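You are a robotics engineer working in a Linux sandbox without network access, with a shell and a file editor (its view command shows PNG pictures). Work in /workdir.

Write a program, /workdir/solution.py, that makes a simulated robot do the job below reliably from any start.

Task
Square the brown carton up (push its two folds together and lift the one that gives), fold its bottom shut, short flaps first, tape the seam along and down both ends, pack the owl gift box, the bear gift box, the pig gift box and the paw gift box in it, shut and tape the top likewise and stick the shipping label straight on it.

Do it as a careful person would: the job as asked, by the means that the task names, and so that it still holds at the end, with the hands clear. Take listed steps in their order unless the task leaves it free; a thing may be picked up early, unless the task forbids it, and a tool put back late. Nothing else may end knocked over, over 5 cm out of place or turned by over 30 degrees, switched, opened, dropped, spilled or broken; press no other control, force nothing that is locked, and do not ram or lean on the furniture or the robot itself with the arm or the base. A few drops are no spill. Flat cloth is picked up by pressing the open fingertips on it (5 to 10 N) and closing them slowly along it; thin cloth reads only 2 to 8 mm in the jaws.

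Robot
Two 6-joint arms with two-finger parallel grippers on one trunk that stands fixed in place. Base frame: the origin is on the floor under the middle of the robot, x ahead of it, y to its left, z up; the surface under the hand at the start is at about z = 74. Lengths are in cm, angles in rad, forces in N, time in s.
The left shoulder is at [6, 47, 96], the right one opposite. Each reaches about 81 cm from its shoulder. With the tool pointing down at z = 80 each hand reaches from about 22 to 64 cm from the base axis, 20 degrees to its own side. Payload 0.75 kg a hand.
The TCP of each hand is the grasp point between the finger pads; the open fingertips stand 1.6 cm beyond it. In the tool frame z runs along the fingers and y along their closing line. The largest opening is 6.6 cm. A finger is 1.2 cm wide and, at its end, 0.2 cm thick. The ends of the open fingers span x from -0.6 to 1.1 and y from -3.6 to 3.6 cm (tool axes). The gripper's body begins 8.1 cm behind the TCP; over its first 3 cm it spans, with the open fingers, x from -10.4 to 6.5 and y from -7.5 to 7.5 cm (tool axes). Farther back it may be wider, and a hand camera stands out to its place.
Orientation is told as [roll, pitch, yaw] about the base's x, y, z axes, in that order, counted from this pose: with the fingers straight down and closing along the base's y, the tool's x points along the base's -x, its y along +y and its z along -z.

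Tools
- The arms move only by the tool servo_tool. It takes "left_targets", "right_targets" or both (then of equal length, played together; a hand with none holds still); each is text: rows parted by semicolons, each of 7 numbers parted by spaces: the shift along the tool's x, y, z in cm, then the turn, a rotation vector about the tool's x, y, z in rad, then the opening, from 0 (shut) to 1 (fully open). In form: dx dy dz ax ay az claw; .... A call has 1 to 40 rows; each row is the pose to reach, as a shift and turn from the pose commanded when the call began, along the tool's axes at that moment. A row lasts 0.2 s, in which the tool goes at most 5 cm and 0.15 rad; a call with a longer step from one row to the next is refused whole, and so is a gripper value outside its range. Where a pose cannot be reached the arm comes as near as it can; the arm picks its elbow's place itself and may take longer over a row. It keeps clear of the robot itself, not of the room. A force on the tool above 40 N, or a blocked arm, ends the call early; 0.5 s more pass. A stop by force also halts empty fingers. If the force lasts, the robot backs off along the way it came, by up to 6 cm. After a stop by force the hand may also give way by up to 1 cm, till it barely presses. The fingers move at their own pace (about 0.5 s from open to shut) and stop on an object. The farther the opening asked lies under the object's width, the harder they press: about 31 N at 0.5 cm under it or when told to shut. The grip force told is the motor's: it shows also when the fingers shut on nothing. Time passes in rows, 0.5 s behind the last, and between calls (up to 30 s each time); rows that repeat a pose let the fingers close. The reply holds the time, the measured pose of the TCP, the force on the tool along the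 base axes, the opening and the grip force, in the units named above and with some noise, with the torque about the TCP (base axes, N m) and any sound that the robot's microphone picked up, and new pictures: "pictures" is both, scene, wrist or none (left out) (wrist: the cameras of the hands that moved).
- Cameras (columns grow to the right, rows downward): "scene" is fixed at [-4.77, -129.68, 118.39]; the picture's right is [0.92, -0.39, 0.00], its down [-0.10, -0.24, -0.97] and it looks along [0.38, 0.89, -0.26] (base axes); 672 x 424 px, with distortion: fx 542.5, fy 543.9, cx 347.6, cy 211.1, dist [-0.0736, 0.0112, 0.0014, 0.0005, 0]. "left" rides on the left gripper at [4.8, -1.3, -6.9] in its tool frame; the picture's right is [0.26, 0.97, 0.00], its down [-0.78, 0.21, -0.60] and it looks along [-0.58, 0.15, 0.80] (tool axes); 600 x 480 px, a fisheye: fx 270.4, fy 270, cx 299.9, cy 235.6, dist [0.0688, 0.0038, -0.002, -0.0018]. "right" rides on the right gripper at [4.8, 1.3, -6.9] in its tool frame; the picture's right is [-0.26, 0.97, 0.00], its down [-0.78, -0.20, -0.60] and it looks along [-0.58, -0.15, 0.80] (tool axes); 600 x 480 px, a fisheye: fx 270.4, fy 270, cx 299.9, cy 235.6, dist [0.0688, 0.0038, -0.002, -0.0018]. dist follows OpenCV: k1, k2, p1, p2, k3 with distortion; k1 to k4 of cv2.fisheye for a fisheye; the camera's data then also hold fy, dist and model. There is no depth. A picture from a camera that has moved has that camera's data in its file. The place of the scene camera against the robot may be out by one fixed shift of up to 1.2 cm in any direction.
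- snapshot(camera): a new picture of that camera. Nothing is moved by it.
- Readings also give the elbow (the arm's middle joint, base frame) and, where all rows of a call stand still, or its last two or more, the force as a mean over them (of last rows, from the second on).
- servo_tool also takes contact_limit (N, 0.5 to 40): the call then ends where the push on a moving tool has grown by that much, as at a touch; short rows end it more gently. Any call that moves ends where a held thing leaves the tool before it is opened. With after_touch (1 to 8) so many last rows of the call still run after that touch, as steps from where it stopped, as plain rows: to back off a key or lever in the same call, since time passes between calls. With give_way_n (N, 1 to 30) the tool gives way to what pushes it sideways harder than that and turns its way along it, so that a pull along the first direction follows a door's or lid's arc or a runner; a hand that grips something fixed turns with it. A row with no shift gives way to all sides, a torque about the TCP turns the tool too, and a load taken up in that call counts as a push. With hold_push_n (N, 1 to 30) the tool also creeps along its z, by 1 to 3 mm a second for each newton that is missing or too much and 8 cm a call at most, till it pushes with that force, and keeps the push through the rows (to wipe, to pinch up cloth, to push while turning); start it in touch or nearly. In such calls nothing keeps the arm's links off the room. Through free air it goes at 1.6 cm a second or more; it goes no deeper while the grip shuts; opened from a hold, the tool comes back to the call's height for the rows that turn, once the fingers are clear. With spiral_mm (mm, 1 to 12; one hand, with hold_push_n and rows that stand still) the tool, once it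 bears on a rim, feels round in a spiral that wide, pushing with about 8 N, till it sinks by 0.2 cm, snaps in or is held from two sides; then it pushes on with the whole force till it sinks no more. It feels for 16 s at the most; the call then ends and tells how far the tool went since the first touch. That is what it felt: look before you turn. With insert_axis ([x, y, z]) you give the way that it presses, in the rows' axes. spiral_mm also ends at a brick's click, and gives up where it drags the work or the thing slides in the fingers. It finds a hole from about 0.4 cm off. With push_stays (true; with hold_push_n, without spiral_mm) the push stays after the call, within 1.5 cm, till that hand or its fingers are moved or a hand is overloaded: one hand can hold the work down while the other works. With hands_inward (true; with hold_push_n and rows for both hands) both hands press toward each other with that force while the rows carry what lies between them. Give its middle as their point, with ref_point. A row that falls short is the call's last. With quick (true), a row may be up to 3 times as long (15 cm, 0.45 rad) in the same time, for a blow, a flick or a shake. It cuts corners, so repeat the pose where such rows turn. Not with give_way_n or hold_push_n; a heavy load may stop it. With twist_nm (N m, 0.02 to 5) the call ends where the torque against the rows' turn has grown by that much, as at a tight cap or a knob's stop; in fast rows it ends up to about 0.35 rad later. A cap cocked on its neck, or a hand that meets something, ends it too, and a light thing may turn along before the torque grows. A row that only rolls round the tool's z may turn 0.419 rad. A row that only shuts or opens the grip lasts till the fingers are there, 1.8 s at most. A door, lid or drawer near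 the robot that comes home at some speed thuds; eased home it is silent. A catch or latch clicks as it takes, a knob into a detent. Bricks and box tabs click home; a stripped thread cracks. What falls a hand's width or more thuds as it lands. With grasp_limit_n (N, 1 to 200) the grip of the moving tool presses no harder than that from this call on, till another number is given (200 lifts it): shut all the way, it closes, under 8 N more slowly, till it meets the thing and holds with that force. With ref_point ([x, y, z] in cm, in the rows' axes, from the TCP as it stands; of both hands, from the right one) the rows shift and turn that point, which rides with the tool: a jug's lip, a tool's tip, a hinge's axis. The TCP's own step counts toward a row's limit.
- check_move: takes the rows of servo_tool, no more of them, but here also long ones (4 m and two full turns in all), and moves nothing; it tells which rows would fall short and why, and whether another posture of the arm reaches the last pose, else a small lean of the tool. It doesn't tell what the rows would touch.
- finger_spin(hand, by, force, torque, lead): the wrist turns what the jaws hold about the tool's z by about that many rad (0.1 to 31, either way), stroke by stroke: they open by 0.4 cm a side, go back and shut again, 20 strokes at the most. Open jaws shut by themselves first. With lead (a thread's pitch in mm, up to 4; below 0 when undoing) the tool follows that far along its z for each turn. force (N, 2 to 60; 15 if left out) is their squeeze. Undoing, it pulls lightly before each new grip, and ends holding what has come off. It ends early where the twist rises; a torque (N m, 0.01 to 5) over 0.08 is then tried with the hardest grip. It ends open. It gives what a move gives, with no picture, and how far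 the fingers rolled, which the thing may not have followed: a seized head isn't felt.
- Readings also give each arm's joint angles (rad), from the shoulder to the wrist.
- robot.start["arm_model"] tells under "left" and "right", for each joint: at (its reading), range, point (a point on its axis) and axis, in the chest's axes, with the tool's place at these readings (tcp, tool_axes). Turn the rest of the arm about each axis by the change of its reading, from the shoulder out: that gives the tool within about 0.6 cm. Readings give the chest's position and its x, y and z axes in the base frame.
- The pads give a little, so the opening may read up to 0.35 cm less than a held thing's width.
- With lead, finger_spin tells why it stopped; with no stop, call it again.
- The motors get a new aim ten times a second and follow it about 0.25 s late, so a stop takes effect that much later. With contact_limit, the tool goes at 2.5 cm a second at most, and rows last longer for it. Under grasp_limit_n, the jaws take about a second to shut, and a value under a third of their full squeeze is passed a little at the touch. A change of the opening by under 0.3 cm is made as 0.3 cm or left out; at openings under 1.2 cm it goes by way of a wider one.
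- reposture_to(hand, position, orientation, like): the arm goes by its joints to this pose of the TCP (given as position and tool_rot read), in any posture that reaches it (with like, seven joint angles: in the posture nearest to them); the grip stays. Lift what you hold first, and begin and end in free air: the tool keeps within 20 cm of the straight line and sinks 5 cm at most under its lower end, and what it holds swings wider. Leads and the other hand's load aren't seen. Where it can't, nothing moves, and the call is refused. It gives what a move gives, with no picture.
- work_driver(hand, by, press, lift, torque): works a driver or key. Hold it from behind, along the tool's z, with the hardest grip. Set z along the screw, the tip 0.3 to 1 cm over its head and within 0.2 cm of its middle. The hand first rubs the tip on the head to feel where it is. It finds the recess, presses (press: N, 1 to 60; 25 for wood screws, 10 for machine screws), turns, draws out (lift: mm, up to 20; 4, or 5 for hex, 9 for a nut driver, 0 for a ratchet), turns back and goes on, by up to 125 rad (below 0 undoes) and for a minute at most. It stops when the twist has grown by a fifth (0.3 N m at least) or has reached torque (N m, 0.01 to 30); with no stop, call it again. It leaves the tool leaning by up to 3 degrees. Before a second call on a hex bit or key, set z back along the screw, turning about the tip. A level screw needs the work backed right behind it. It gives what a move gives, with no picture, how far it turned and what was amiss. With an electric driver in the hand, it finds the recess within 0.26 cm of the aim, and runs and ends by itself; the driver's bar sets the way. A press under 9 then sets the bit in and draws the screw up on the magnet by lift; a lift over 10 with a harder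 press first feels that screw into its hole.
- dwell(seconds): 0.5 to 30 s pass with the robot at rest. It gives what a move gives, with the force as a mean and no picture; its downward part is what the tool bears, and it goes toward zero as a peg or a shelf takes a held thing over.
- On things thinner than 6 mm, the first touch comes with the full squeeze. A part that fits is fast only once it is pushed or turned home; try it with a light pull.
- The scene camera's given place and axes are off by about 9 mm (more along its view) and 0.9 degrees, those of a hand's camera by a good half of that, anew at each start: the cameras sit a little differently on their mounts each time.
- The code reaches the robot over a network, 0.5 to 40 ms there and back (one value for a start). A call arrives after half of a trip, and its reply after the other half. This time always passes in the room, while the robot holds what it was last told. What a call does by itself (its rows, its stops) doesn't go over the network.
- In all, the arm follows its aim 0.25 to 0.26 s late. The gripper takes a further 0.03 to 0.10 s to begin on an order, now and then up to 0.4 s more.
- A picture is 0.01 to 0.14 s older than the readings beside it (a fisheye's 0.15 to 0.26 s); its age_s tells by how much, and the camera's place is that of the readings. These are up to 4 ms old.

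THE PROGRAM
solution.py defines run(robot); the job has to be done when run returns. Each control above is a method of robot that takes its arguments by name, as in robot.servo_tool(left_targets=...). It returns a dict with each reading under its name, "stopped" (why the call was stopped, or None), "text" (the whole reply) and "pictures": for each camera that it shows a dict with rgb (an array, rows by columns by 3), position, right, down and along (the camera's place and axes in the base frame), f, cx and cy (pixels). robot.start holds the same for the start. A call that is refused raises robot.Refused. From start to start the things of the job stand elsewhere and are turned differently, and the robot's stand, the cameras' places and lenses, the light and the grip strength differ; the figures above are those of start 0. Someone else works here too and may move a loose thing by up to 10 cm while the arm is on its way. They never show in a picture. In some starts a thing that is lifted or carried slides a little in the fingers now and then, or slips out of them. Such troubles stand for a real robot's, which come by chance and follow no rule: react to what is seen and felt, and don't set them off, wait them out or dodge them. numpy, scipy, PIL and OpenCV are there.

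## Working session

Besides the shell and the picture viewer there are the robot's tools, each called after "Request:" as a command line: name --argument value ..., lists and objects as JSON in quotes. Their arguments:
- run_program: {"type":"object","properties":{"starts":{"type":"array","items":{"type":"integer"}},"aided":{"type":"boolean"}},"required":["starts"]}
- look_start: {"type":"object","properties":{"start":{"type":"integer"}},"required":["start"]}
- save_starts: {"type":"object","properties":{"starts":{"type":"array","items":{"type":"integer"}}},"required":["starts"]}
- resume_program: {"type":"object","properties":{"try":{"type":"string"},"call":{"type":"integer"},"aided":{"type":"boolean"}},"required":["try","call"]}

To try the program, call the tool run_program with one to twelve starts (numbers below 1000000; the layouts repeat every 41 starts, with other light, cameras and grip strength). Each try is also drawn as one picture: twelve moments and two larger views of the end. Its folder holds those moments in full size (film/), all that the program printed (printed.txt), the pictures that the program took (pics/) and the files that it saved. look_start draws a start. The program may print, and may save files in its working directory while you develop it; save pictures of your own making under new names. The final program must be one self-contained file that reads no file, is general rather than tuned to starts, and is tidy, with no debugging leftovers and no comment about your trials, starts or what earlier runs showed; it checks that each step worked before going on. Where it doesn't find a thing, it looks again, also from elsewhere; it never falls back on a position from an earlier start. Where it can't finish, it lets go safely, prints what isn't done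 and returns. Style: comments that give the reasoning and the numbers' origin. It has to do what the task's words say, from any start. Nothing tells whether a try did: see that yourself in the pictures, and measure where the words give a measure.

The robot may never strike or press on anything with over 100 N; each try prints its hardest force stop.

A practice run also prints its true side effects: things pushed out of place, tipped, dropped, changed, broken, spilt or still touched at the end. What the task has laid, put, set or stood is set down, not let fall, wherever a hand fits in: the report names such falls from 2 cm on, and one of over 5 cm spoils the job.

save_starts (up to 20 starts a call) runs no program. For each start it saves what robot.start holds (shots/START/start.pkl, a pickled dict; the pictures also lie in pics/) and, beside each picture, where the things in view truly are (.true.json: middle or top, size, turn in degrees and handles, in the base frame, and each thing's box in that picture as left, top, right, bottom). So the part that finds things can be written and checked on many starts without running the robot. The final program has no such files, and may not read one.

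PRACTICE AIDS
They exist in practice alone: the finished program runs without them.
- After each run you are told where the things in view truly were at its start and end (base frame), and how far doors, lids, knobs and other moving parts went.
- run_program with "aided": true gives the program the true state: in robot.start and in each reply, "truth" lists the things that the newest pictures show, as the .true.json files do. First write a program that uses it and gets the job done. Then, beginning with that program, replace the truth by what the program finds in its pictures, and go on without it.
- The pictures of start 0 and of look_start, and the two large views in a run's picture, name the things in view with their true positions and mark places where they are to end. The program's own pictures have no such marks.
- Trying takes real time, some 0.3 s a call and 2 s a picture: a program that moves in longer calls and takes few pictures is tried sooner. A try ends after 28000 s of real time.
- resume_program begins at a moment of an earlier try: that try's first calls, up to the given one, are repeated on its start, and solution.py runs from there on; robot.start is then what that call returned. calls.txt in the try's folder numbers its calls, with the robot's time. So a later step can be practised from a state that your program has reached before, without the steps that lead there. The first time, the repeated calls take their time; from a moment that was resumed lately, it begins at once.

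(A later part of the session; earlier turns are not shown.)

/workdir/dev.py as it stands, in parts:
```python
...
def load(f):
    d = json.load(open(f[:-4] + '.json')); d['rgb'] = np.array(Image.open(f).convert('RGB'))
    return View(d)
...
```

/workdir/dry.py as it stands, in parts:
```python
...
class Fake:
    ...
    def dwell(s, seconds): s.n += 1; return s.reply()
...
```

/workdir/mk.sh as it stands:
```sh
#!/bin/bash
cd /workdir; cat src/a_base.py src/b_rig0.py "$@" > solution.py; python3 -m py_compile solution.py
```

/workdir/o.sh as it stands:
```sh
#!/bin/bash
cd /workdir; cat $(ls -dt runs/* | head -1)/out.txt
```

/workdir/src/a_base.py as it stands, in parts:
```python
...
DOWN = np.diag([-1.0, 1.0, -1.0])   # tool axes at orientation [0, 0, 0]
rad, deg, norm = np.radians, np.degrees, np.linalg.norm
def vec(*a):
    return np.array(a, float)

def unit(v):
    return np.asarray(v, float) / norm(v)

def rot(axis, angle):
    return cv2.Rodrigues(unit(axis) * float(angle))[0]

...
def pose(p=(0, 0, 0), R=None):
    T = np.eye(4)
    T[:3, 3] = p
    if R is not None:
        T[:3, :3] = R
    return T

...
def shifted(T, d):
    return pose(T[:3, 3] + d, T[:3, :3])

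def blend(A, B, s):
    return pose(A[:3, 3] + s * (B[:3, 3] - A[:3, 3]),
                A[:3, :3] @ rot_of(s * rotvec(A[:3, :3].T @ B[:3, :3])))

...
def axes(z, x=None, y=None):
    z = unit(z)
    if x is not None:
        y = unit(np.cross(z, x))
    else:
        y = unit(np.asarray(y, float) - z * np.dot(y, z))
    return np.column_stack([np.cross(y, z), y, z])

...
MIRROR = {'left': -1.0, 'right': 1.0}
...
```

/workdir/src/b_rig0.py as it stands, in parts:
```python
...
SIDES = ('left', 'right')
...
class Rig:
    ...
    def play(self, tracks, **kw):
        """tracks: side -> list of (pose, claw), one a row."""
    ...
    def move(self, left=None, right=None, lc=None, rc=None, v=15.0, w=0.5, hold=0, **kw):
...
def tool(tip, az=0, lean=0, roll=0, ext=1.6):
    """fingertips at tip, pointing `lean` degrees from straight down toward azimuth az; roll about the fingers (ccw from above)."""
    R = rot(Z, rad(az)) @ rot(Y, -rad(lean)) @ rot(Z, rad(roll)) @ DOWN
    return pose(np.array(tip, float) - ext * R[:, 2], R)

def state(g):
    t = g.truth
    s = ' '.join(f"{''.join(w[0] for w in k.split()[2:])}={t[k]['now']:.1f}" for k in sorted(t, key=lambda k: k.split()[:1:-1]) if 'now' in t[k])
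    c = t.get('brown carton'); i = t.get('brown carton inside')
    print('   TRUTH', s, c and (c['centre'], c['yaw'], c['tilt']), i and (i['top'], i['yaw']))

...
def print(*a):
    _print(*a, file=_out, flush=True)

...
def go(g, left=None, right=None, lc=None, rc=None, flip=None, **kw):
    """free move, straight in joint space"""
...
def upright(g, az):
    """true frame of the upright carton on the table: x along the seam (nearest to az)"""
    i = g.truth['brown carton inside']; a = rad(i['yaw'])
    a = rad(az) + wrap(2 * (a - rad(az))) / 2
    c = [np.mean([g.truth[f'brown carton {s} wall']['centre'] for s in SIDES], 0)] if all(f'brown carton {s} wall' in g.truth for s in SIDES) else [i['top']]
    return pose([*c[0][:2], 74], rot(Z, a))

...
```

Request:
resume_program --try "055_start16" --call 171 --aided true

```text
start 16: the program ran to its end; ended at 443 s after 10 calls; force stops 0; side effects: none; picture: runs/056_start16/film.png
truly, at the start (base frame, cm): brown carton middle [40.6, -7.4, 74.2], turned -103.0 degrees; owl gift box middle [35.8, 28.1, 76.1], turned -113.0 degrees; brown carton inside top [36.3, -6.4, 82.3], turned -103.0 degrees; bear gift box middle [26.8, 28.5, 75.6], turned -78.0 degrees; pig gift box middle [41.0, 12.7, 75.7], turned -110.0 degrees; paw gift box middle [31.7, 13.2, 75.4], turned -90.0 degrees; shipping label middle [48.9, 24.8, 81.5], turned -59.0 degrees; label feeder middle [51.1, 26.2, 77.7], turned -59.0 degrees; brown carton left bottom flap middle [32.8, -2.5, 74.8], turned to 0.0 degrees (shut 90.0, open 0.0); brown carton front bottom flap middle [31.7, -5.4, 74.2], turned to 0.0 degrees (shut 90.0, open 0.0); brown carton back bottom flap middle [28.1, -20.9, 75.1], turned to 0.0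 degrees (shut 90.0, open 0.0); brown carton left wall middle [41.3, -4.5, 74.8], turned to 2.0 degrees (shut 90.0, open 0.0); brown carton right bottom flap middle [27.8, -23.9, 74.5], turned to -0.0 degrees (shut 90.0, open 0.0); brown carton back wall middle [37.0, -23.0, 75.1], turned to 178.0 degrees (shut 90.0, open 0.0); brown carton right wall middle [36.3, -26.0, 74.5], turned to 2.0 degrees (shut 90.0, open 0.0); brown carton left top flap middle [49.8, -6.5, 74.8], turned to 0.0 degrees (shut 90.0, open 0.0)
truly, at the end (base frame, cm): brown carton middle [43.9, -3.8, 90.5], turned -77.0 degrees; brown carton inside top [48.2, -2.8, 82.4], turned -77.0 degrees; bear gift box middle [26.8, 28.5, 75.6], turned -78.0 degrees; pig gift box middle [41.6, 13.6, 75.7], turned -102.0 degrees; paw gift box middle [31.7, 13.2, 75.4], turned -90.0 degrees; shipping label middle [48.0, 25.6, 81.5], turned -65.0 degrees; brown carton right top flap middle [37.8, -15.4, 82.4], turned to 17.4 degrees (shut 90.0, open 0.0); brown carton right wall middle [46.4, -14.6, 82.3], turned to 90.8 degrees (shut 90.0, open 0.0); brown carton front top flap middle [35.0, -5.9, 90.5], turned to 0.6 degrees (shut 90.0, open 0.0); brown carton front bottom flap middle [48.8, -2.6, 86.5], turned to 90.2 degrees (shut 90.0, open 0.0); brown carton back top flap middle [34.9, -5.7, 74.2], turned to 0.8 degrees (shut 90.0, open 0.0); red tape gun middle [48.1, -31.7, 76.7], turned -28.0 degrees; brown carton back wall middle [43.8, -3.6, 74.2], turned to 89.2 degrees (shut 90.0, open 0.0); brown carton back bottom flap middle [48.7, -2.4, 78.2], turned to 90.2 degrees (shut 90.0, open 0.0); brown carton left top flap middle [32.8, 5.2, 82.4], turned to -0.1 degrees (shut 90.0, open 0.0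); brown carton left bottom flap middle [46.8, 4.3, 82.3], turned to 89.9 degrees (shut 90.0, open 0.0)
truly, parts that move: brown carton left bottom flap turns from 90 (shut) to 0 (open) degrees: 0 at the start, 0 to 90 on the way, 89.9 at the end; brown carton front bottom flap turns from 90 (shut) to 0 (open) degrees: 0 at the start, 0 to 90.2 on the way, 90.2 at the end; brown carton back bottom flap turns from 90 (shut) to 0 (open) degrees: 0 at the start, 0 to 90.3 on the way, 90.2 at the end; brown carton left wall turns from 90 (shut) to 0 (open) degrees: 2 at the start, 2 to 90.8 on the way, 90.8 at the end; brown carton right bottom flap turns from 90 (shut) to 0 (open) degrees: -0 at the start, -0 to 90 on the way, 89.9 at the end; brown carton back wall turns from 90 (shut) to 0 (open) degrees: 178 at the start, 89.2 to 178 on the way, 89.2 at the end; brown carton right wall turns from 90 (shut) to 0 (open) degrees: 2 at the start, 2 to 90.8 on the way, 90.8 at the end; brown carton left top flap turns from 90 (shut) to 0 (open) degrees: 0 at the start, -0.1 to 0 on the way, -0.1 at the end
```

```bash
cd /workdir && ./o.sh | sed 's/[bflr]bf=[0-9.]* //g; s/[blr]w=[0-9.]* //g' | cut -c1-170; python3 dev.py all 6 290
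```

```text
restored /workdir/runs/055_start16/cmds.pkl 10
#1 t=423 l p=31.2 -1.9 95.0 e=-0.0 0.2 0.5 er=1 F=-0 0 -2 w=0.0
#2 t=425 l p=31.4 18.2 108.1 e=0.2 0.2 0.6 er=1 F=1 -2 -0 w=0.0
#3 t=427 r p=30.3 -14.0 86.8 e=0.0 -0.3 -0.5 er=1 F=3 -0 -3 w=0.23
   TRUTH btf=0.3 ftf=1.1 rtf=41.5 ([28.3, -4.0, 94.7], -81.0, 89) ([36.3, -2.7, 99.2], -81.0)
   TRUTH btf=0.3 ftf=1.1 rtf=41.5 ([28.2, -4.0, 94.6], -81.0, 89) ([36.2, -2.7, 99.2], -81.0)
#6 t=435 r p=31.8 -14.5 93.6 e=0.1 -0.1 -0.5 er=1 F=-2 -1 0 w=0.23
   TRUTH btf=0.3 ftf=1.2 ltf=-0.1 rtf=41.3 ([35.9, -4.3, 99.3], -84.0, 135) None
#7 t=438 r p=38.1 -15.1 99.2 e=-0.0 -0.1 -0.4 er=1 F=-2 -1 -1 w=0.23
   TRUTH btf=0.3 ftf=1.2 ltf=-0.1 rtf=41.2 ([45.1, -5.0, 98.9], -87.0, 179) None
#8 t=440 r p=38.4 -15.1 90.4 e=0.3 -0.1 -0.1 er=1 F=-2 -1 6 w=0.23
   TRUTH btf=0.5 ftf=1.7 ltf=-0.1 rtf=41.1 ([45.4, -4.9, 90.6], -87.0, 180) ([49.8, -4.7, 82.4], -87.0)
#9 t=442 r p=38.5 -15.0 90.8 e=0.4 -0.0 0.2 er=1 F=-4 -1 7 w=0.94
#10 t=443 r p=38.3 -19.2 90.4 e=0.2 -0.2 -0.2 er=1 F=2 1 -2 w=1.04
   TRUTH btf=0.8 ftf=0.6 ltf=-0.1 rtf=17.4 ([43.9, -3.8, 90.5], -77.0, 180) ([48.2, -2.8, 82.4], -77.0)
```

View /workdir/tmp/a.png

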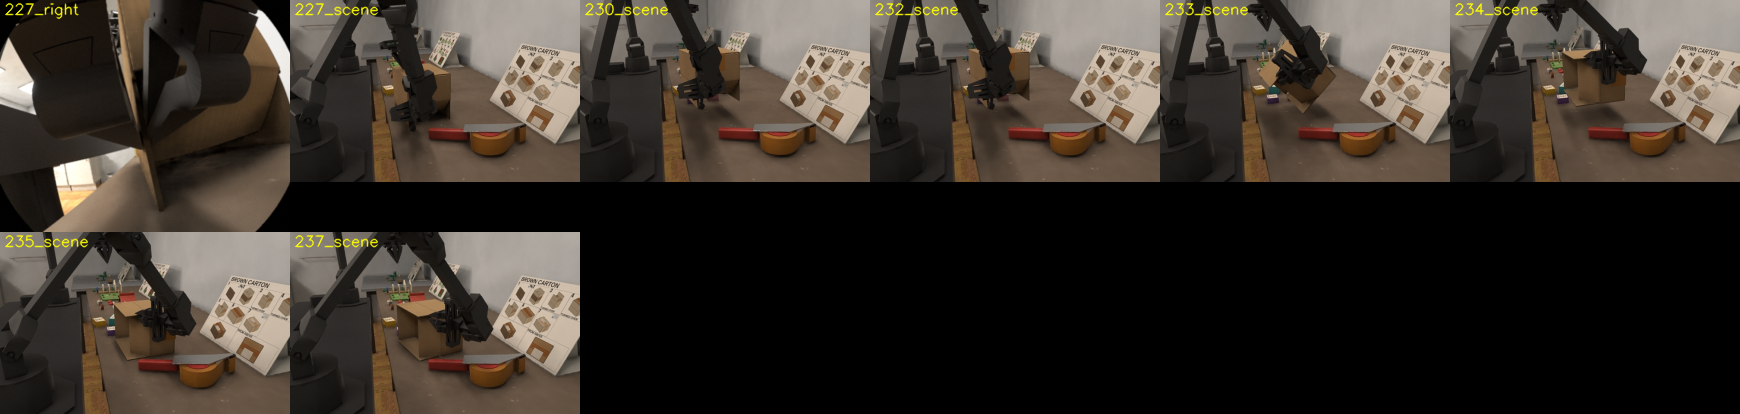

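```bash
cd /workdir
cat > exp/e47.py <<'E'
def main(g):
    K = pose([37.5, -3, 74], rot(Z, rad(95)))
    L = lambda z: K @ tool([1, 6, z], 200, 20)
    def H(C, out=0, p=25):
        return C @ pose([-(11 + out - 1.9), 8.15, -4.6], rot(Y, rad(p)) @ axes(X, x=-Z)) @ pose([-.25, 0, -1.1])
    A = K @ pose([0, 0, 9.15])
    g.play({'left': [(g.cmd['left'], 0, vec(0, 0, -f, 0, 0, 0)) for f in (10, 5, 0)]})
    g.move(left=[L(26), shifted(L(32), [0, 25, 0])])
    K = pose([38, -2, 74], rot(Z, rad(90)))
    E = lambda t, up=0: K @ pose([11.2, 0, up], rot(Y, rad(t))) @ pose([-11.2, 0, 9.15], rot(X, np.pi))
    g.move(right=H(shifted(A, 8 * Z)), v=6)
    M = shifted(K, 20 * Z) @ pose(R=rot(X, rad(90)))
    g.move(right=[H(blend(shifted(A, 8 * Z), M, f)) for f in np.linspace(.1, 1, 10)] + [H(blend(M, E(32, 4), f)) for f in np.linspace(.1, 1, 10)], pictures='scene'); state(g)
    g.move(right=[H(E(t), 0, 25 - 32 + t) for t in np.linspace(32, 0, 9)], v=6, pictures='scene'); state(g)
    g.move(rc=.15, hold=3); g.move(right=[H(E(0), 4, -7), H(E(0, 10), 4, -7)], v=8, pictures='scene'); state(g)
    K = upright(g, 90); K2 = pose([37, -11, 74], rot(Z, rad(143)))
    def cage(s, K, out=0, f=0):
        m = -MIRROR[s]; n = m * unit([1, -1, 0])
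        T = K @ tool(vec(m * 11.3, -m * 8.3, 8.3) + (out - 2.6 + .4) * n, 135 if m > 0 else -45, 42)
        return (T, .8, np.r_[-f * K[:3, :3] @ n, 0, 0, 0]) if f else T
    go(g, **{s: shifted(cage(s, K, 5), 14 * Z) for s in SIDES}, lc=.8, rc=.8, flip={s: False for s in SIDES})
    g.move(**{s: [cage(s, K, 4), cage(s, K, .5)] for s in SIDES}, v=8)
    g.play({s: [cage(s, K, 0, f) for f in (1, 2, 3)] + [cage(s, blend(K, K2, u), 0, 3) for u in np.linspace(0, 1, 25)] for s in SIDES}, pictures='scene'); state(g)
    g.move(**{s: [cage(s, K2, 3), shifted(cage(s, K2, 4), 15 * Z)] for s in SIDES}, v=8)
    K = K2
    def P(s, th, r, long, lean=30):
        m = -MIRROR[s]
        F = K @ (pose([0, -m * 8.2, 10.3], rot(Z, m * np.pi / 2)) if long else pose([m * 11.17, 0, 9.9], rot(Z, (m + 1) * np.pi / 2)))
        return F @ tool([r * np.sin(rad(th)), 0, r * np.cos(rad(th))], 0 if not long or m < 0 else 40, lean, 0 if long else m * 90)
    def both(long, *a, **k):
        g.move(**{s: [P(s, x[0], x[1], long, x[2]) for x in a] for s in SIDES}, pictures='scene', v=5, **k); state(g)
    go(g, **{s: P(s, -15, 13, 0, 25) for s in SIDES}, lc=0, rc=0)
    both(0, (-15, 6.5, 25), (0, 6.5, 25), (20, 6.5, 25), (45, 6.5, 25), (65, 6.2, 25), (88, 5.8, 25), (100, 5.5, 22))
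    dwell(g, 20)
    both(0, (88, 5.8, 25), (65, 6.5, 25), (30, 7, 25), (0, 12, 25))
    go(g, **{s: P(s, -15, 13, 1, 45) for s in SIDES}, lc=0, rc=0)
    both(1, (-15, 6.5, 45), (0, 6.5, 45), (20, 6.5, 45))
    both(1, (35, 6.3, 45))
    both(1, (50, 6.2, 45), (65, 5.8, 45), (85, 5.2, 45))
E
./mk.sh exp/e47.py; python3 dry.py 55 10 2>&1 | head
```

```text
#9 rows=12 {'right jump': (-1.16, 5)} ('l', [0.55, 0.82, 1.15, 0.81, 1.31, -1.99]) ('r', [0.94, 0.21, 2.39, 0.09, -0.19, -0.07])
#12 reposture left
#13 rows=12 {'right q4': (0.0, 11)} ('l', [1.3, 0.35, 1.42, 2.84, -1.03, -0.8]) ('r', [0.41, 0.72, 0.8, -2.76, -1.83, 2.69])
#17 reposture left
dry end 21 calls 482 s
```

```bash
cd /workdir && sed -i 's/135 if m > 0 else -45, 42)/135 if m > 0 else -20, 42 if m > 0 else 36, 0 if m > 0 else -20)/; s/8.3, 8.3) + (out/8.3, 8.8) + (out/' exp/e47.py && ./mk.sh exp/e47.py; python3 dry.py 55 10 2>&1 | head
```

```text
#12 reposture left
#17 reposture left
dry end 21 calls 481 s
```

Request:
resume_program --try "055_start16" --call 171 --aided true

```text
start 16: the program crashed; ended at 446 s after 7 calls; force stops 0; side effects: none; picture: runs/057_start16/film.png
truly, at the start (base frame, cm): brown carton middle [40.6, -7.4, 74.2], turned -103.0 degrees; owl gift box middle [35.8, 28.1, 76.1], turned -113.0 degrees; brown carton inside top [36.3, -6.4, 82.3], turned -103.0 degrees; bear gift box middle [26.8, 28.5, 75.6], turned -78.0 degrees; pig gift box middle [41.0, 12.7, 75.7], turned -110.0 degrees; paw gift box middle [31.7, 13.2, 75.4], turned -90.0 degrees; shipping label middle [48.9, 24.8, 81.5], turned -59.0 degrees; label feeder middle [51.1, 26.2, 77.7], turned -59.0 degrees; brown carton left bottom flap middle [32.8, -2.5, 74.8],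 turned to 0.0 degrees (shut 90.0, open 0.0); brown carton front bottom flap middle [31.7, -5.4, 74.2], turned to 0.0 degrees (shut 90.0, open 0.0); brown carton back bottom flap middle [28.1, -20.9, 75.1], turned to 0.0 degrees (shut 90.0, open 0.0); brown carton left wall middle [41.3, -4.5, 74.8], turned to 2.0 degrees (shut 90.0, open 0.0); brown carton right bottom flap middle [27.8, -23.9, 74.5], turned to -0.0 degrees (shut 90.0, open 0.0); brown carton back wall middle [37.0, -23.0, 75.1], turned to 178.0 degrees (shut 90.0, open 0.0); brown carton right wall middle [36.3, -26.0, 74.5], turned to 2.0 degrees (shut 90.0, open 0.0); brown carton left top flap middle [49.8, -6.5, 74.8], turned to 0.0 degrees (shut 90.0, open 0.0)
truly, at the end (base frame, cm): brown carton middle [46.3, -6.8, 79.2], turned -96.0 degrees; owl gift box middle [35.8, 28.1, 76.1], turned -113.0 degrees; bear gift box middle [26.8, 28.5, 75.6], turned -78.0 degrees; pig gift box middle [41.5, 14.2, 75.7], turned -96.0 degrees; paw gift box middle [31.6, 13.4, 75.4], turned -89.0 degrees; shipping label middle [48.0, 25.6, 81.5], turned -65.0 degrees; brown carton front top flap middle [46.4, -6.8, 88.4], turned to -1.4 degrees (shut 90.0, open 0.0); brown carton right top flap middle [37.1, -15.4, 87.7], turned to 21.5 degrees (shut 90.0, open 0.0); brown carton right wall middle [36.9, -16.9, 79.2], turned to 90.8 degrees (shut 90.0, open 0.0); brown carton back top flap middle [30.1, -4.8, 88.4], turned to 0.3 degrees (shut 90.0, open 0.0); brown carton left top flap middle [39.4, 5.3, 88.0], turned to 0.0 degrees (shut 90.0, open 0.0); brown carton right bottom flap middle [37.5, -12.9, 74.6], turned to 89.9 degrees (shut 90.0, open 0.0); brown carton front bottom flap middle [42.3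, -6.4, 74.2], turned to 90.2 degrees (shut 90.0, open 0.0); brown carton back wall middle [30.1, -4.8, 79.2], turned to 89.2 degrees (shut 90.0, open 0.0); red tape gun middle [48.4, -33.2, 76.9], turned -13.0 degrees; brown carton back bottom flap middle [34.1, -5.2, 74.2], turned to 90.2 degrees (shut 90.0, open 0.0)
truly, parts that move: brown carton left bottom flap turns from 90 (shut) to 0 (open) degrees: 0 at the start, 0 to 90 on the way, 89.9 at the end; brown carton front bottom flap turns from 90 (shut) to 0 (open) degrees: 0 at the start, 0 to 90.2 on the way, 90.2 at the end; brown carton back bottom flap turns from 90 (shut) to 0 (open) degrees: 0 at the start, 0 to 90.3 on the way, 90.2 at the end; brown carton left wall turns from 90 (shut) to 0 (open) degrees: 2 at the start, 2 to 90.8 on the way, 90.8 at the end; brown carton right bottom flap turns from 90 (shut) to 0 (open) degrees: -0 at the start, -0 to 90 on the way, 89.9 at the end; brown carton back wall turns from 90 (shut) to 0 (open) degrees: 178 at the start, 89.2 to 178 on the way, 89.2 at the end; brown carton right wall turns from 90 (shut) to 0 (open) degrees: 2 at the start, 2 to 90.8 on the way, 90.8 at the end; brown carton left top flap turns from 90 (shut) to 0 (open) degrees: 0 at the start, -0.1 to 0 on the way, 0 at the end
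Traceback (most recent call last):
  File "solution.py", line 320, in run
    main(rig)
    ~~~~^^^^^
  File "solution.py", line 479, in main
    go(g, **{s: shifted(cage(s, K, 5), 14 * Z) for s in SIDES}, lc=.8, rc=.8, flip={s: False for s in SIDES})
    ~~^^^^^^^^^^^^^^^^^^^^^^^^^^^^^^^^^^^^^^^^^^^^^^^^^^^^^^^^^^^^^^^^^^^^^^^^^^^^^^^^^^^^^^^^^^^^^^^^^^^^^^^
  File "solution.py", line 368, in go
    assert q1, ('no ik', s, ik(s, T))
           ^^
AssertionError: ('no ik', 'left', None)
```

```bash
cd /workdir && ./o.sh | sed 's/[bflr]bf=[0-9.]* //g; s/[blr]w=[0-9.]* //g' | cut -c1-170; python3 dev.py scene 5 340 '1:'
```

```text
restored /workdir/runs/055_start16/cmds.pkl 10
#1 t=423 l p=31.2 -1.9 95.1 e=-0.0 0.1 0.5 er=1 F=-0 0 -2 w=0.0
#2 t=426 l p=31.4 23.1 108.2 e=0.2 0.2 0.7 er=1 F=1 -2 -0 w=0.0
#3 t=428 r p=30.3 -13.9 86.8 e=0.0 -0.3 -0.4 er=1 F=1 1 -4 w=0.23
#4 t=436 r p=45.8 -1.8 99.5 e=-0.3 0.1 -0.8 er=2 F=-3 -2 0 w=0.23
   TRUTH btf=0.3 ftf=0.7 rtf=40.6 ([45.9, 2.3, 87.4], -89.0, 94) ([38.1, -0.6, 83.1], -89.0)
#5 t=441 r p=46.6 -12.4 87.9 e=0.4 -0.2 0.2 er=1 F=2 2 5 w=0.23
   TRUTH btf=0.3 ftf=1.7 ltf=-0.1 rtf=38.6 ([45.7, -2.1, 79.3], -87.0, 90) ([37.6, -2.4, 74.8], -87.0)
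#6 t=443 r p=46.6 -12.4 87.9 e=0.5 -0.2 0.2 er=1 F=0 -1 2 w=1.05
#7 t=446 r p=46.2 -16.3 97.3 e=0.1 -0.0 -0.3 er=1 F=1 -0 -2 w=1.04
   TRUTH btf=0.3 ftf=-1.4 ltf=0.0 rtf=21.5 ([46.3, -6.8, 79.2], -96.0, 90) ([38.2, -5.9, 74.8], -96.0)
```

View /workdir/tmp/a.png

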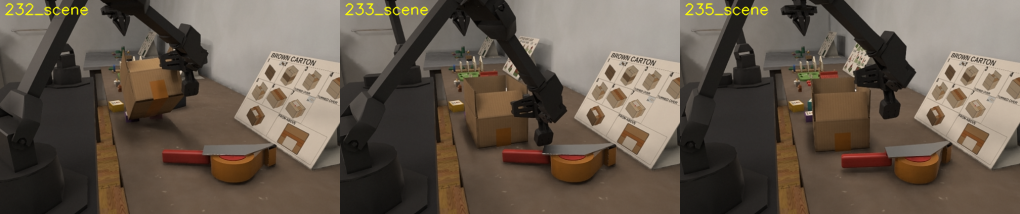

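```bash
cd /workdir
python3 - <<'E'
s=open('exp/e47.py').read().split('\n')
k=[k for k,l in enumerate(s) if l.startswith('    K = K2')][0]
open('exp/e48.py','w').write('''def main(g):
    K = pose([38.2, -5.9, 74], rot(Z, rad(84))); K2 = pose([37, -11, 74], rot(Z, rad(143)))
    G = lambda K, z: K @ pose([0, 8.2, z], DOWN)
    g.move(right=shifted(g.cmd['right'], [0, -5, 8]))
    go(g, right=G(K, 26), rc=0.6)
    g.move(right=G(K, 14.5), v=8); g.move(rc=0, hold=3)
    g.move(right=[G(K2, 14.7)], v=8); g.move(rc=0.5, hold=3); g.move(right=G(K2, 26), pictures='scene'); state(g)
'''+'\n'.join(s[k:]))
E
./mk.sh exp/e48.py; python3 dry.py 57 10 2>&1 | head
```

```text
#12 reposture left
dry end 16 calls 484 s
```

Request:
resume_program --try "057_start16" --call 178 --aided true

```text
start 16: the program ran to its end; ended at 508 s after 16 calls; force stops 0; side effects: pk carton front top is still touched; picture: runs/058_start16/film.png
truly, at the start (base frame, cm): brown carton middle [40.6, -7.4, 74.2], turned -103.0 degrees; owl gift box middle [35.8, 28.1, 76.1], turned -113.0 degrees; brown carton inside top [36.3, -6.4, 82.3], turned -103.0 degrees; bear gift box middle [26.8, 28.5, 75.6], turned -78.0 degrees; pig gift box middle [41.0, 12.7, 75.7], turned -110.0 degrees; paw gift box middle [31.7, 13.2, 75.4], turned -90.0 degrees; shipping label middle [48.9, 24.8, 81.5], turned -59.0 degrees; label feeder middle [51.1, 26.2, 77.7], turned -59.0 degrees; brown carton left bottom flap middle [32.8, -2.5, 74.8], turned to 0.0 degrees (shut 90.0, open 0.0); brown carton front bottom flap middle [31.7, -5.4, 74.2], turned to 0.0 degrees (shut 90.0, open 0.0); brown carton back bottom flap middle [28.1, -20.9, 75.1], turned to 0.0 degrees (shut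 90.0, open 0.0); brown carton left wall middle [41.3, -4.5, 74.8], turned to 2.0 degrees (shut 90.0, open 0.0); brown carton right bottom flap middle [27.8, -23.9, 74.5], turned to -0.0 degrees (shut 90.0, open 0.0); brown carton back wall middle [37.0, -23.0, 75.1], turned to 178.0 degrees (shut 90.0, open 0.0); brown carton right wall middle [36.3, -26.0, 74.5], turned to 2.0 degrees (shut 90.0, open 0.0); brown carton left top flap middle [49.8, -6.5, 74.8], turned to 0.0 degrees (shut 90.0, open 0.0)
truly, at the end (base frame, cm): brown carton middle [48.2, -4.6, 79.2], turned -50.0 degrees; bear gift box middle [26.8, 28.5, 75.6], turned -78.0 degrees; pig gift box middle [41.5, 14.2, 75.7], turned -96.0 degrees; paw gift box middle [31.6, 13.4, 75.4], turned -89.0 degrees; brown carton front top flap middle [47.9, -4.8, 88.4], turned to 4.3 degrees (shut 90.0, open 0.0); brown carton back top flap middle [35.7, -15.1, 88.4], turned to 1.7 degrees (shut 90.0, open 0.0); brown carton back wall middle [35.7, -15.2, 79.2], turned to 89.9 degrees (shut 90.0, open 0.0); brown carton right top flap middle [46.8, -15.7, 85.8], turned to 61.8 degrees (shut 90.0, open 0.0); brown carton back bottom flap middle [38.8, -12.6, 74.2], turned to 90.1 degrees (shut 90.0, open 0.0); brown carton left wall middle [34.7, -1.4, 79.2], turned to 90.1 degrees (shut 90.0, open 0.0); brown carton front bottom flap middle [45.1, -7.3, 74.2], turned to 90.1 degrees (shut 90.0, open 0.0); brown carton left bottom flap middle [37.3, -4.5, 74.6], turned to 89.8 degrees (shut 90.0, open 0.0); brown carton right wall middle [49.1, -18.4, 79.2], turned to 90.1 degrees (shut 90.0, open 0.0); red tape gun middle [48.4, -33.2, 76.9], turned -13.0 degrees; label feeder middle [50.3, 26.7, 77.7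], turned -65.0 degrees; carton leaflet middle [80.8, -19.0, 87.3], turned -89.0 degrees
truly, parts that move: brown carton left bottom flap turns from 90 (shut) to 0 (open) degrees: 0 at the start, 0 to 90 on the way, 89.8 at the end; brown carton front bottom flap turns from 90 (shut) to 0 (open) degrees: 0 at the start, 0 to 90.2 on the way, 90.1 at the end; brown carton back bottom flap turns from 90 (shut) to 0 (open) degrees: 0 at the start, 0 to 90.3 on the way, 90.1 at the end; brown carton left wall turns from 90 (shut) to 0 (open) degrees: 2 at the start, 2 to 90.8 on the way, 90.1 at the end; brown carton right bottom flap turns from 90 (shut) to 0 (open) degrees: -0 at the start, -0 to 90 on the way, 89.9 at the end; brown carton back wall turns from 90 (shut) to 0 (open) degrees: 178 at the start, 89.2 to 178 on the way, 89.9 at the end; brown carton right wall turns from 90 (shut) to 0 (open) degrees: 2 at the start, 2 to 90.8 on the way, 90.1 at the end; brown carton left top flap turns from 90 (shut) to 0 (open) degrees: 0 at the start, 0 to 0 on the way, 0 at the end
```

```bash
cd /workdir && ./o.sh | tail -n +7 | sed 's/[bflr]bf=[0-9.]* //g; s/[blr]w=[0-9.]* //g' | cut -c1-170; python3 dev.py scene 3 500 '1:'
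```

```text
#6 t=462 r p=32.4 -17.9 88.5 e=0.3 -0.3 -0.2 er=2 F=2 1 -1 w=3.35
#7 t=463 r p=32.4 -17.8 99.5 e=0.3 -0.2 -0.5 er=1 F=1 1 -1 w=3.35
   TRUTH btf=-0.0 ftf=-1.2 ltf=0.0 rtf=21.5 ([41.1, -4.6, 79.2], -34.0, 90) ([36.6, -11.4, 74.8], -34.0)
#8 t=468 l p=24.8 -1.9 98.5 e=-0.0 -0.1 0.5 er=1 F=-1 3 0 w=0.0
#8 t=468 r p=49.3 -20.3 97.8 e=0.1 -0.1 -0.1 er=1 F=-4 -2 -1 w=0.0
#9 t=473 l p=32.2 -7.4 85.4 e=0.2 -0.2 1.0 er=1 F=0 0 4 w=0.0
#9 t=473 r p=42.4 -15.0 84.3 e=0.3 -0.2 -0.1 er=1 F=0 -0 4 w=0.0
   TRUTH btf=-0.0 ftf=-1.2 rtf=103.0 ([42.4, -5.7, 79.2], -34.0, 90) ([37.9, -12.5, 74.8], -34.0)
#11 t=498 l p=27.6 -3.8 97.2 e=0.1 0.1 -0.2 er=1 F=2 -4 -1 w=0.0
#11 t=498 r p=46.5 -18.3 97.2 e=0.0 -0.2 -0.2 er=1 F=-4 -1 -0 w=0.0
   TRUTH btf=-0.0 ftf=-1.2 rtf=61.8 ([42.4, -5.7, 79.2], -34.0, 90) ([37.9, -12.5, 74.8], -34.0)
#12 reposture left [ 0.    0.01  0.01 -0.    0.    0.01] None [1.03 0.02]
#13 t=503 l p=43.6 -0.5 97.2 e=-0.3 0.1 -0.8 er=1 F=-3 3 -1 w=0.0
#13 t=503 r p=29.2 -21.2 97.8 e=-0.2 -0.0 -0.2 er=1 F=1 2 0 w=0.0
#14 t=506 l p=43.7 -2.6 90.7 e=3.2 2.5 -0.8 er=4 F=3 9 2 w=0.0
#14 t=506 r p=32.3 -17.0 90.8 e=-0.4 -0.3 -0.7 er=2 F=-7 -10 0 w=0.0
   TRUTH btf=3.3 ftf=3.7 rtf=61.8 ([45.1, -4.6, 79.2], -43.0, 90) ([39.4, -10.6, 74.8], -43.0)
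#15 t=507 l p=45.1 -2.6 90.7 e=5.4 3.6 0.1 er=6 F=6 14 7 w=0.0
#15 t=507 r p=32.7 -16.0 89.7 e=-0.8 -0.4 -0.9 er=3 F=-12 -13 2 w=0.0
   TRUTH btf=4.4 ftf=5.0 rtf=61.9 ([46.5, -4.6, 79.2], -46.0, 90) ([40.6, -10.3, 74.8], -46.0)
#16 t=508 l p=47.0 -2.2 90.2 e=0.0 0.0 0.0 er=0 F=1 1 0 w=0.0
#16 t=508 r p=33.0 -14.9 87.5 e=0.0 0.0 0.0 er=0 F=2 2 -1 w=0.0
   STOPPED stopped in row 5 (left hand): the arm was blocked (hand on something outside); the commanded pose is now the measured one
   TRUTH btf=1.7 ftf=4.3 rtf=61.8 ([48.2, -4.6, 79.2], -50.0, 90) ([41.9, -9.9, 74.8], -50.0)
```

View /workdir/tmp/a.png

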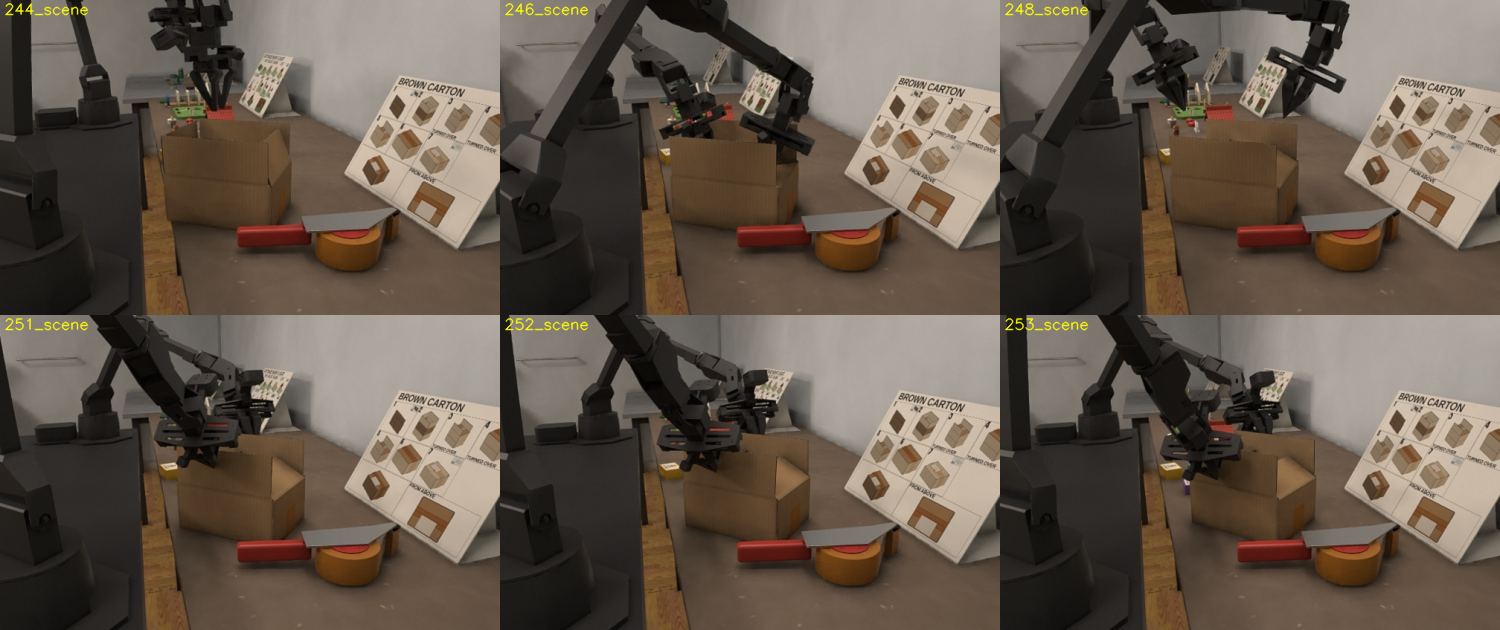

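```bash
cd /workdir
cat tmp/lay.py | head -60; ls tmp | head -50; python3 -c "
import json;d=json.load(open('shots/0/pics/000_scene.true.json'));print([(t['name'],t.get('centre'),t.get('size')) for t in d['things'] if 'carton ' not in t['name'] or 'leaf' in t['name']])"
```

```text
import sys; sys.path.insert(0,'/workdir')
from dev import *
ims=[]
S=2.1
def px(p): return (int((55-p[1])*S),int((80-p[0])*S))
def rect(im,c,sz,yaw,col):
    R=rot(Z,rad(yaw))[:2,:2]; P=[px(np.array(c[:2])+R@(np.array(sz[:2])*k/2)) for k in ([1,1],[1,-1],[-1,-1],[-1,1])]
    cv2.polylines(im,[np.array(P)],True,col,1,cv2.LINE_AA)
for n in range(40):
    T={}
    for f in glob.glob(f'/workdir/shots/{n}/pics/*.true.json'):
        for t in json.load(open(f))['things']: T[t['name']]=t
    im=np.full((int(70*S),int(140*S),3),255,np.uint8); im[-1]=0; im[:,-1]=0
    cv2.line(im,px((18,60)),px((18,-60)),(0,0,0)); cv2.line(im,px((18,0)),px((80,0)),(200,200,200)); cv2.line(im,px((40,60)),px((40,-90)),(200,200,200))
    cv2.circle(im,px((6,47)),int(60*S),(200,200,255)); cv2.circle(im,px((6,-47)),int(60*S),(200,200,255))
    for k,t in T.items():
        if 'gift' in k: rect(im,t['centre'],t['size'],t['yaw'],(0,150,0))
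        elif k=='shipping label': rect(im,t['centre'],t['size'],t['yaw'],(0,0,255)); rect(im,np.array(t['centre'])+2.6*heading(rad(t['yaw']+90)),[12,11.8],t['yaw'],(0,0,0))
        elif 'gun' in k:
            h=np.array(t['handles'][0] if 'handles' in t else t['centre']); R=rot(Z,rad(t['yaw']))
            cv2.line(im,px(h+R@[-6,0,0]),px(h+R@[7,0,0]),(255,0,0),3); cv2.circle(im,px(h+R@[12.6,2.45,0]),int(5.5*S),(255,0,0)); cv2.circle(im,px(h+R@[23.4,-3.3,0]),3,(255,0,0))
        elif k=='brown carton inside':
            R=rot(Z,rad(t['yaw']+90)); c=np.array(t['top'])+R@[4.5,-8,0]; rect(im,c,[26,38],t['yaw']+90,(150,90,0))
        elif 'carton' not in k and 'size' in t and 'centre' in t and 'feeder' not in k: rect(im,t['centre'],t['size'],t.get('yaw',0),(150,150,150))
    cv2.putText(im,str(n),(3,im.shape[0]-4),0,.45,(0,0,0))
    ims.append(im)
sheet(ims,cols=5,w=ims[0].shape[1])
a.png
b.png
c.png
cmds.pkl
dump.py
hist.pkl
lay.py
log.pkl
out.txt
t.py
t1.py
t2.py
tr.py
[('owl gift box', [43.1, 8.4, 76.1], [9.2, 5.4, 4.2]), ('bear gift box', [34.1, 15.7, 75.6], [7.0, 5.0, 3.2]), ('pig gift box', [29.8, 4.2, 75.7], [5.2, 5.2, 3.4]), ('paw gift box', [34.9, -8.5, 75.4], [5.2, 5.2, 2.8]), ('shipping label', [53.5, 1.5, 81.5], [7.6, 11.4, 0.0])]
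```

```bash
cd /workdir && python3 tmp/lay.py; cat exp/e11.py exp/e16.py exp/e29.py; echo ----; cat exp/e36.py exp/e37.py
```

```text
def main(g):
    C = g.mem['C'] = true_flat(g); ey = C[:3, 1]
    def P(p, az, lean, edge):
        R = axes(heading(rad(az)) * np.sin(rad(lean)) - Z * np.cos(rad(lean)), x=edge)
        return C @ pose(np.array(p) - R @ [0.25, 0, 1.6], R)
    L = lambda y, z: P([0, y, z], -90, 35, -X)
    R = lambda y, z: P([-1, y, z], 90, 30, -X)
    go(g, left=L(12.5, 10), right=R(-29, 10), lc=0, rc=0)
    g.move(left=L(12, 1.5), right=R(-28.5, 1.5), v=5)
    g.move(left=L(12, -2), contact_limit=6)
    g.move(right=R(-28.5, -2), contact_limit=6)
    zl = g.now['left'][2, 3] - L(0, 0)[2, 3]; zr = g.now['right'][2, 3] - R(0, 0)[2, 3]
    print('touch', zl, zr)
    g.move(right=R(-28.5, zr + 2), v=3)
    g.move(right=R(-28.0, zr + 0.8), v=2)
    e = g.now['right'][2, 3] - g.cmd['right'][2, 3]
    g.move(right=R(-25.0, zr + 0.8 - e), v=2, pictures='wrist'); state(g)
    for i in range(5):
        g.move(right=shifted(g.cmd['right'], ey * 0.7 + Z * 0.4), left=shifted(g.cmd['left'], -ey * 0.4), v=2, pictures='scene')
        state(g)
        if g.truth['brown carton back wall']['now'] < 172: break
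    g.snap('left'); g.snap('right')
def main(g):
    C = g.mem['C']; ey = C[:3, 1]
    T = g.now['right']
    g.move(left=[shifted(g.cmd['left'], 4 * ey + 4 * Z), shifted(g.cmd['left'], 10 * ey + 10 * Z), shifted(g.cmd['left'], [-10, 24, 22])], v=10, pictures='scene'); state(g)
    C, th = carton(g)
    y0 = (inv(C) @ g.now['right'])[1, 3] + 16 * np.cos(rad(th))
    R = lambda a, r: pose(apply(C, [0, y0 - r * np.cos(rad(a)), 1.9 + r * np.sin(rad(a))]), T[:3, :3])
    g.move(right=[R(a, 15.7) for a in np.linspace(th, 158, 5)], v=5, pictures='scene'); state(g)
    for a in (135, 115, 95):
        g.move(right=R(a, 16.5), v=5, pictures='scene'); state(g)
    g.move(right=R(90, 20), v=5, hold=4, pictures='scene'); state(g)
def main(g):
    global GRIP
    g.snap('scene'); K = g.mem['K'] = upright(g, 145)
    G0 = pose([41.5, -46.7, 76.9], rot(Z, rad(6)))
    tests = ((5.4, 0.5), (3.0, 1.1), (4.6, 1.1))
    for u, w in tests:
        gr = lambda beta: pose([u + .25, 0, w - 1.1], rot(Y, -rad(beta)) @ rot(Z, np.pi) @ DOWN) @ pose([-.25, 0, -1.1])
        GRIP = gr(0); G = G0 @ GRIP
        q = ik('right', G); q[5] = np.clip(q[5], -3.0, 3.0); G = fk('right', q)[0]
        go(g, right=shifted(G, 6 * Z), rc=0.8)
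        g.move(right=G, v=8); g.move(rc=0, hold=4)
        g.move(right=shifted(G, 22 * Z), v=8, hold=8, pictures='scene')
        T = true_gun(g.truth['red tape gun'], g.now['right'] @ inv(gr(45)))[0]
        D = inv(g.now['right'] @ inv(GRIP)) @ T
        beta = deg(rotvec(D[:3, :3])[1]); ix = np.ix_([0, 2], [0, 2])
        print('GRIP', u, w, 'turn', deg(rotvec(D[:3, :3])).round(1), 'pivot', np.linalg.solve(np.eye(2) - D[ix], D[[0, 2], 3]).round(2))
        if (u, w) == tests[-1]: break
        nose = pose([24.3, 0, -2.9])
        g.move(right=[G @ inv(GRIP) @ nose @ pose(R=rot(Y, rad(b))) @ inv(nose) @ gr(b) for b in np.linspace(beta, 0, 6)], v=7)
        g.move(rc=0.8, hold=3); g.move(right=shifted(G, 9 * Z), pictures='wrist'); t = g.truth['red tape gun']; print(t)
        G0 = pose(t['handles'][0], rot(Z, rad(t['yaw'])))
    GRIP = inv(T) @ g.now['right']
    L = lambda z, x=6: K @ tool([x, 0, z], 160, 35)
    go(g, left=L(28), lc=1)
    g.move(left=L(17.0), v=5)
    go(g, right=gun_pose(K, -18, 16, -50), pictures='both'); roller(g, K); g.snap('left')
    g.mem['GRIP'] = GRIP
----
def main(g):
    def lab(): t = g.truth.get('shipping label'); print('  LABEL', t and (t['centre'], t['yaw'], t['tilt'], t['foot_top_z'], t['size']), g.truth.get('label feeder', {}).get('centre'))
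    K = g.mem['K']
    t = {'centre': [48.0, 25.6, 81.5], 'yaw': -65}
    B = g.mem['B'] = pose(t['centre'], rot(Z, rad(t['yaw'] + 90)))
    def H(x, z, p): return pose([x, 0, z], rot(Y, rad(p)) @ axes(X, x=-Y)) @ pose([0, 0, -1.6])
    g.move(left=B @ H(-7.5, -0.6, 20), lc=0.5, v=6)
    g.move(left=B @ H(-4.1, -0.6, 20), v=3, pictures='wrist'); lab()
    g.move(lc=0, hold=4, pictures='both'); lab()
    g.move(left=B @ H(-6, 0, 20), v=3, pictures='both'); lab()
    g.move(left=B @ H(-9, 2, 20), v=3, pictures='both'); lab()
    g.move(left=B @ H(-11, 16, 20), v=6, pictures='both'); lab()
    D = K @ pose([0, 0, 18.3], rot(Z, np.pi))
    g.move(left=D @ H(-5, 6, 20), pictures='both'); lab()
def main(g):
    def lab(): t = g.truth.get('shipping label'); print('  LABEL', t and (apply(inv(D), t['centre']).round(1), t['yaw'], t['tilt'], t['foot_top_z']))
    K = g.mem['K']
    def H(x, z, p): return pose([x, 0, z], rot(Y, rad(p)) @ axes(X, x=-Y)) @ pose([0, 0, -1.6])
    D = K @ pose([0, 0, 18.3], rot(Z, np.pi))
    g.move(left=D @ H(-4.1, 3, 22), v=3, pictures='both'); lab()
    g.move(left=D @ H(-4.1, 0.8, 25), v=3, pictures='both'); lab()
    g.move(lc=0.2, hold=3, pictures='both'); lab()
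    g.move(left=D @ H(-6, 0.8, 25), v=3, pictures='both'); lab()
    g.move(left=D @ H(-9, 1.5, 25), v=3, pictures='both'); lab()
    g.move(left=D @ H(-12, 6, 25), v=6)
    go(g, left=aim('left', D[:3, 3], -45, 65, 18, 15), lc=1, pictures='both'); lab()
```

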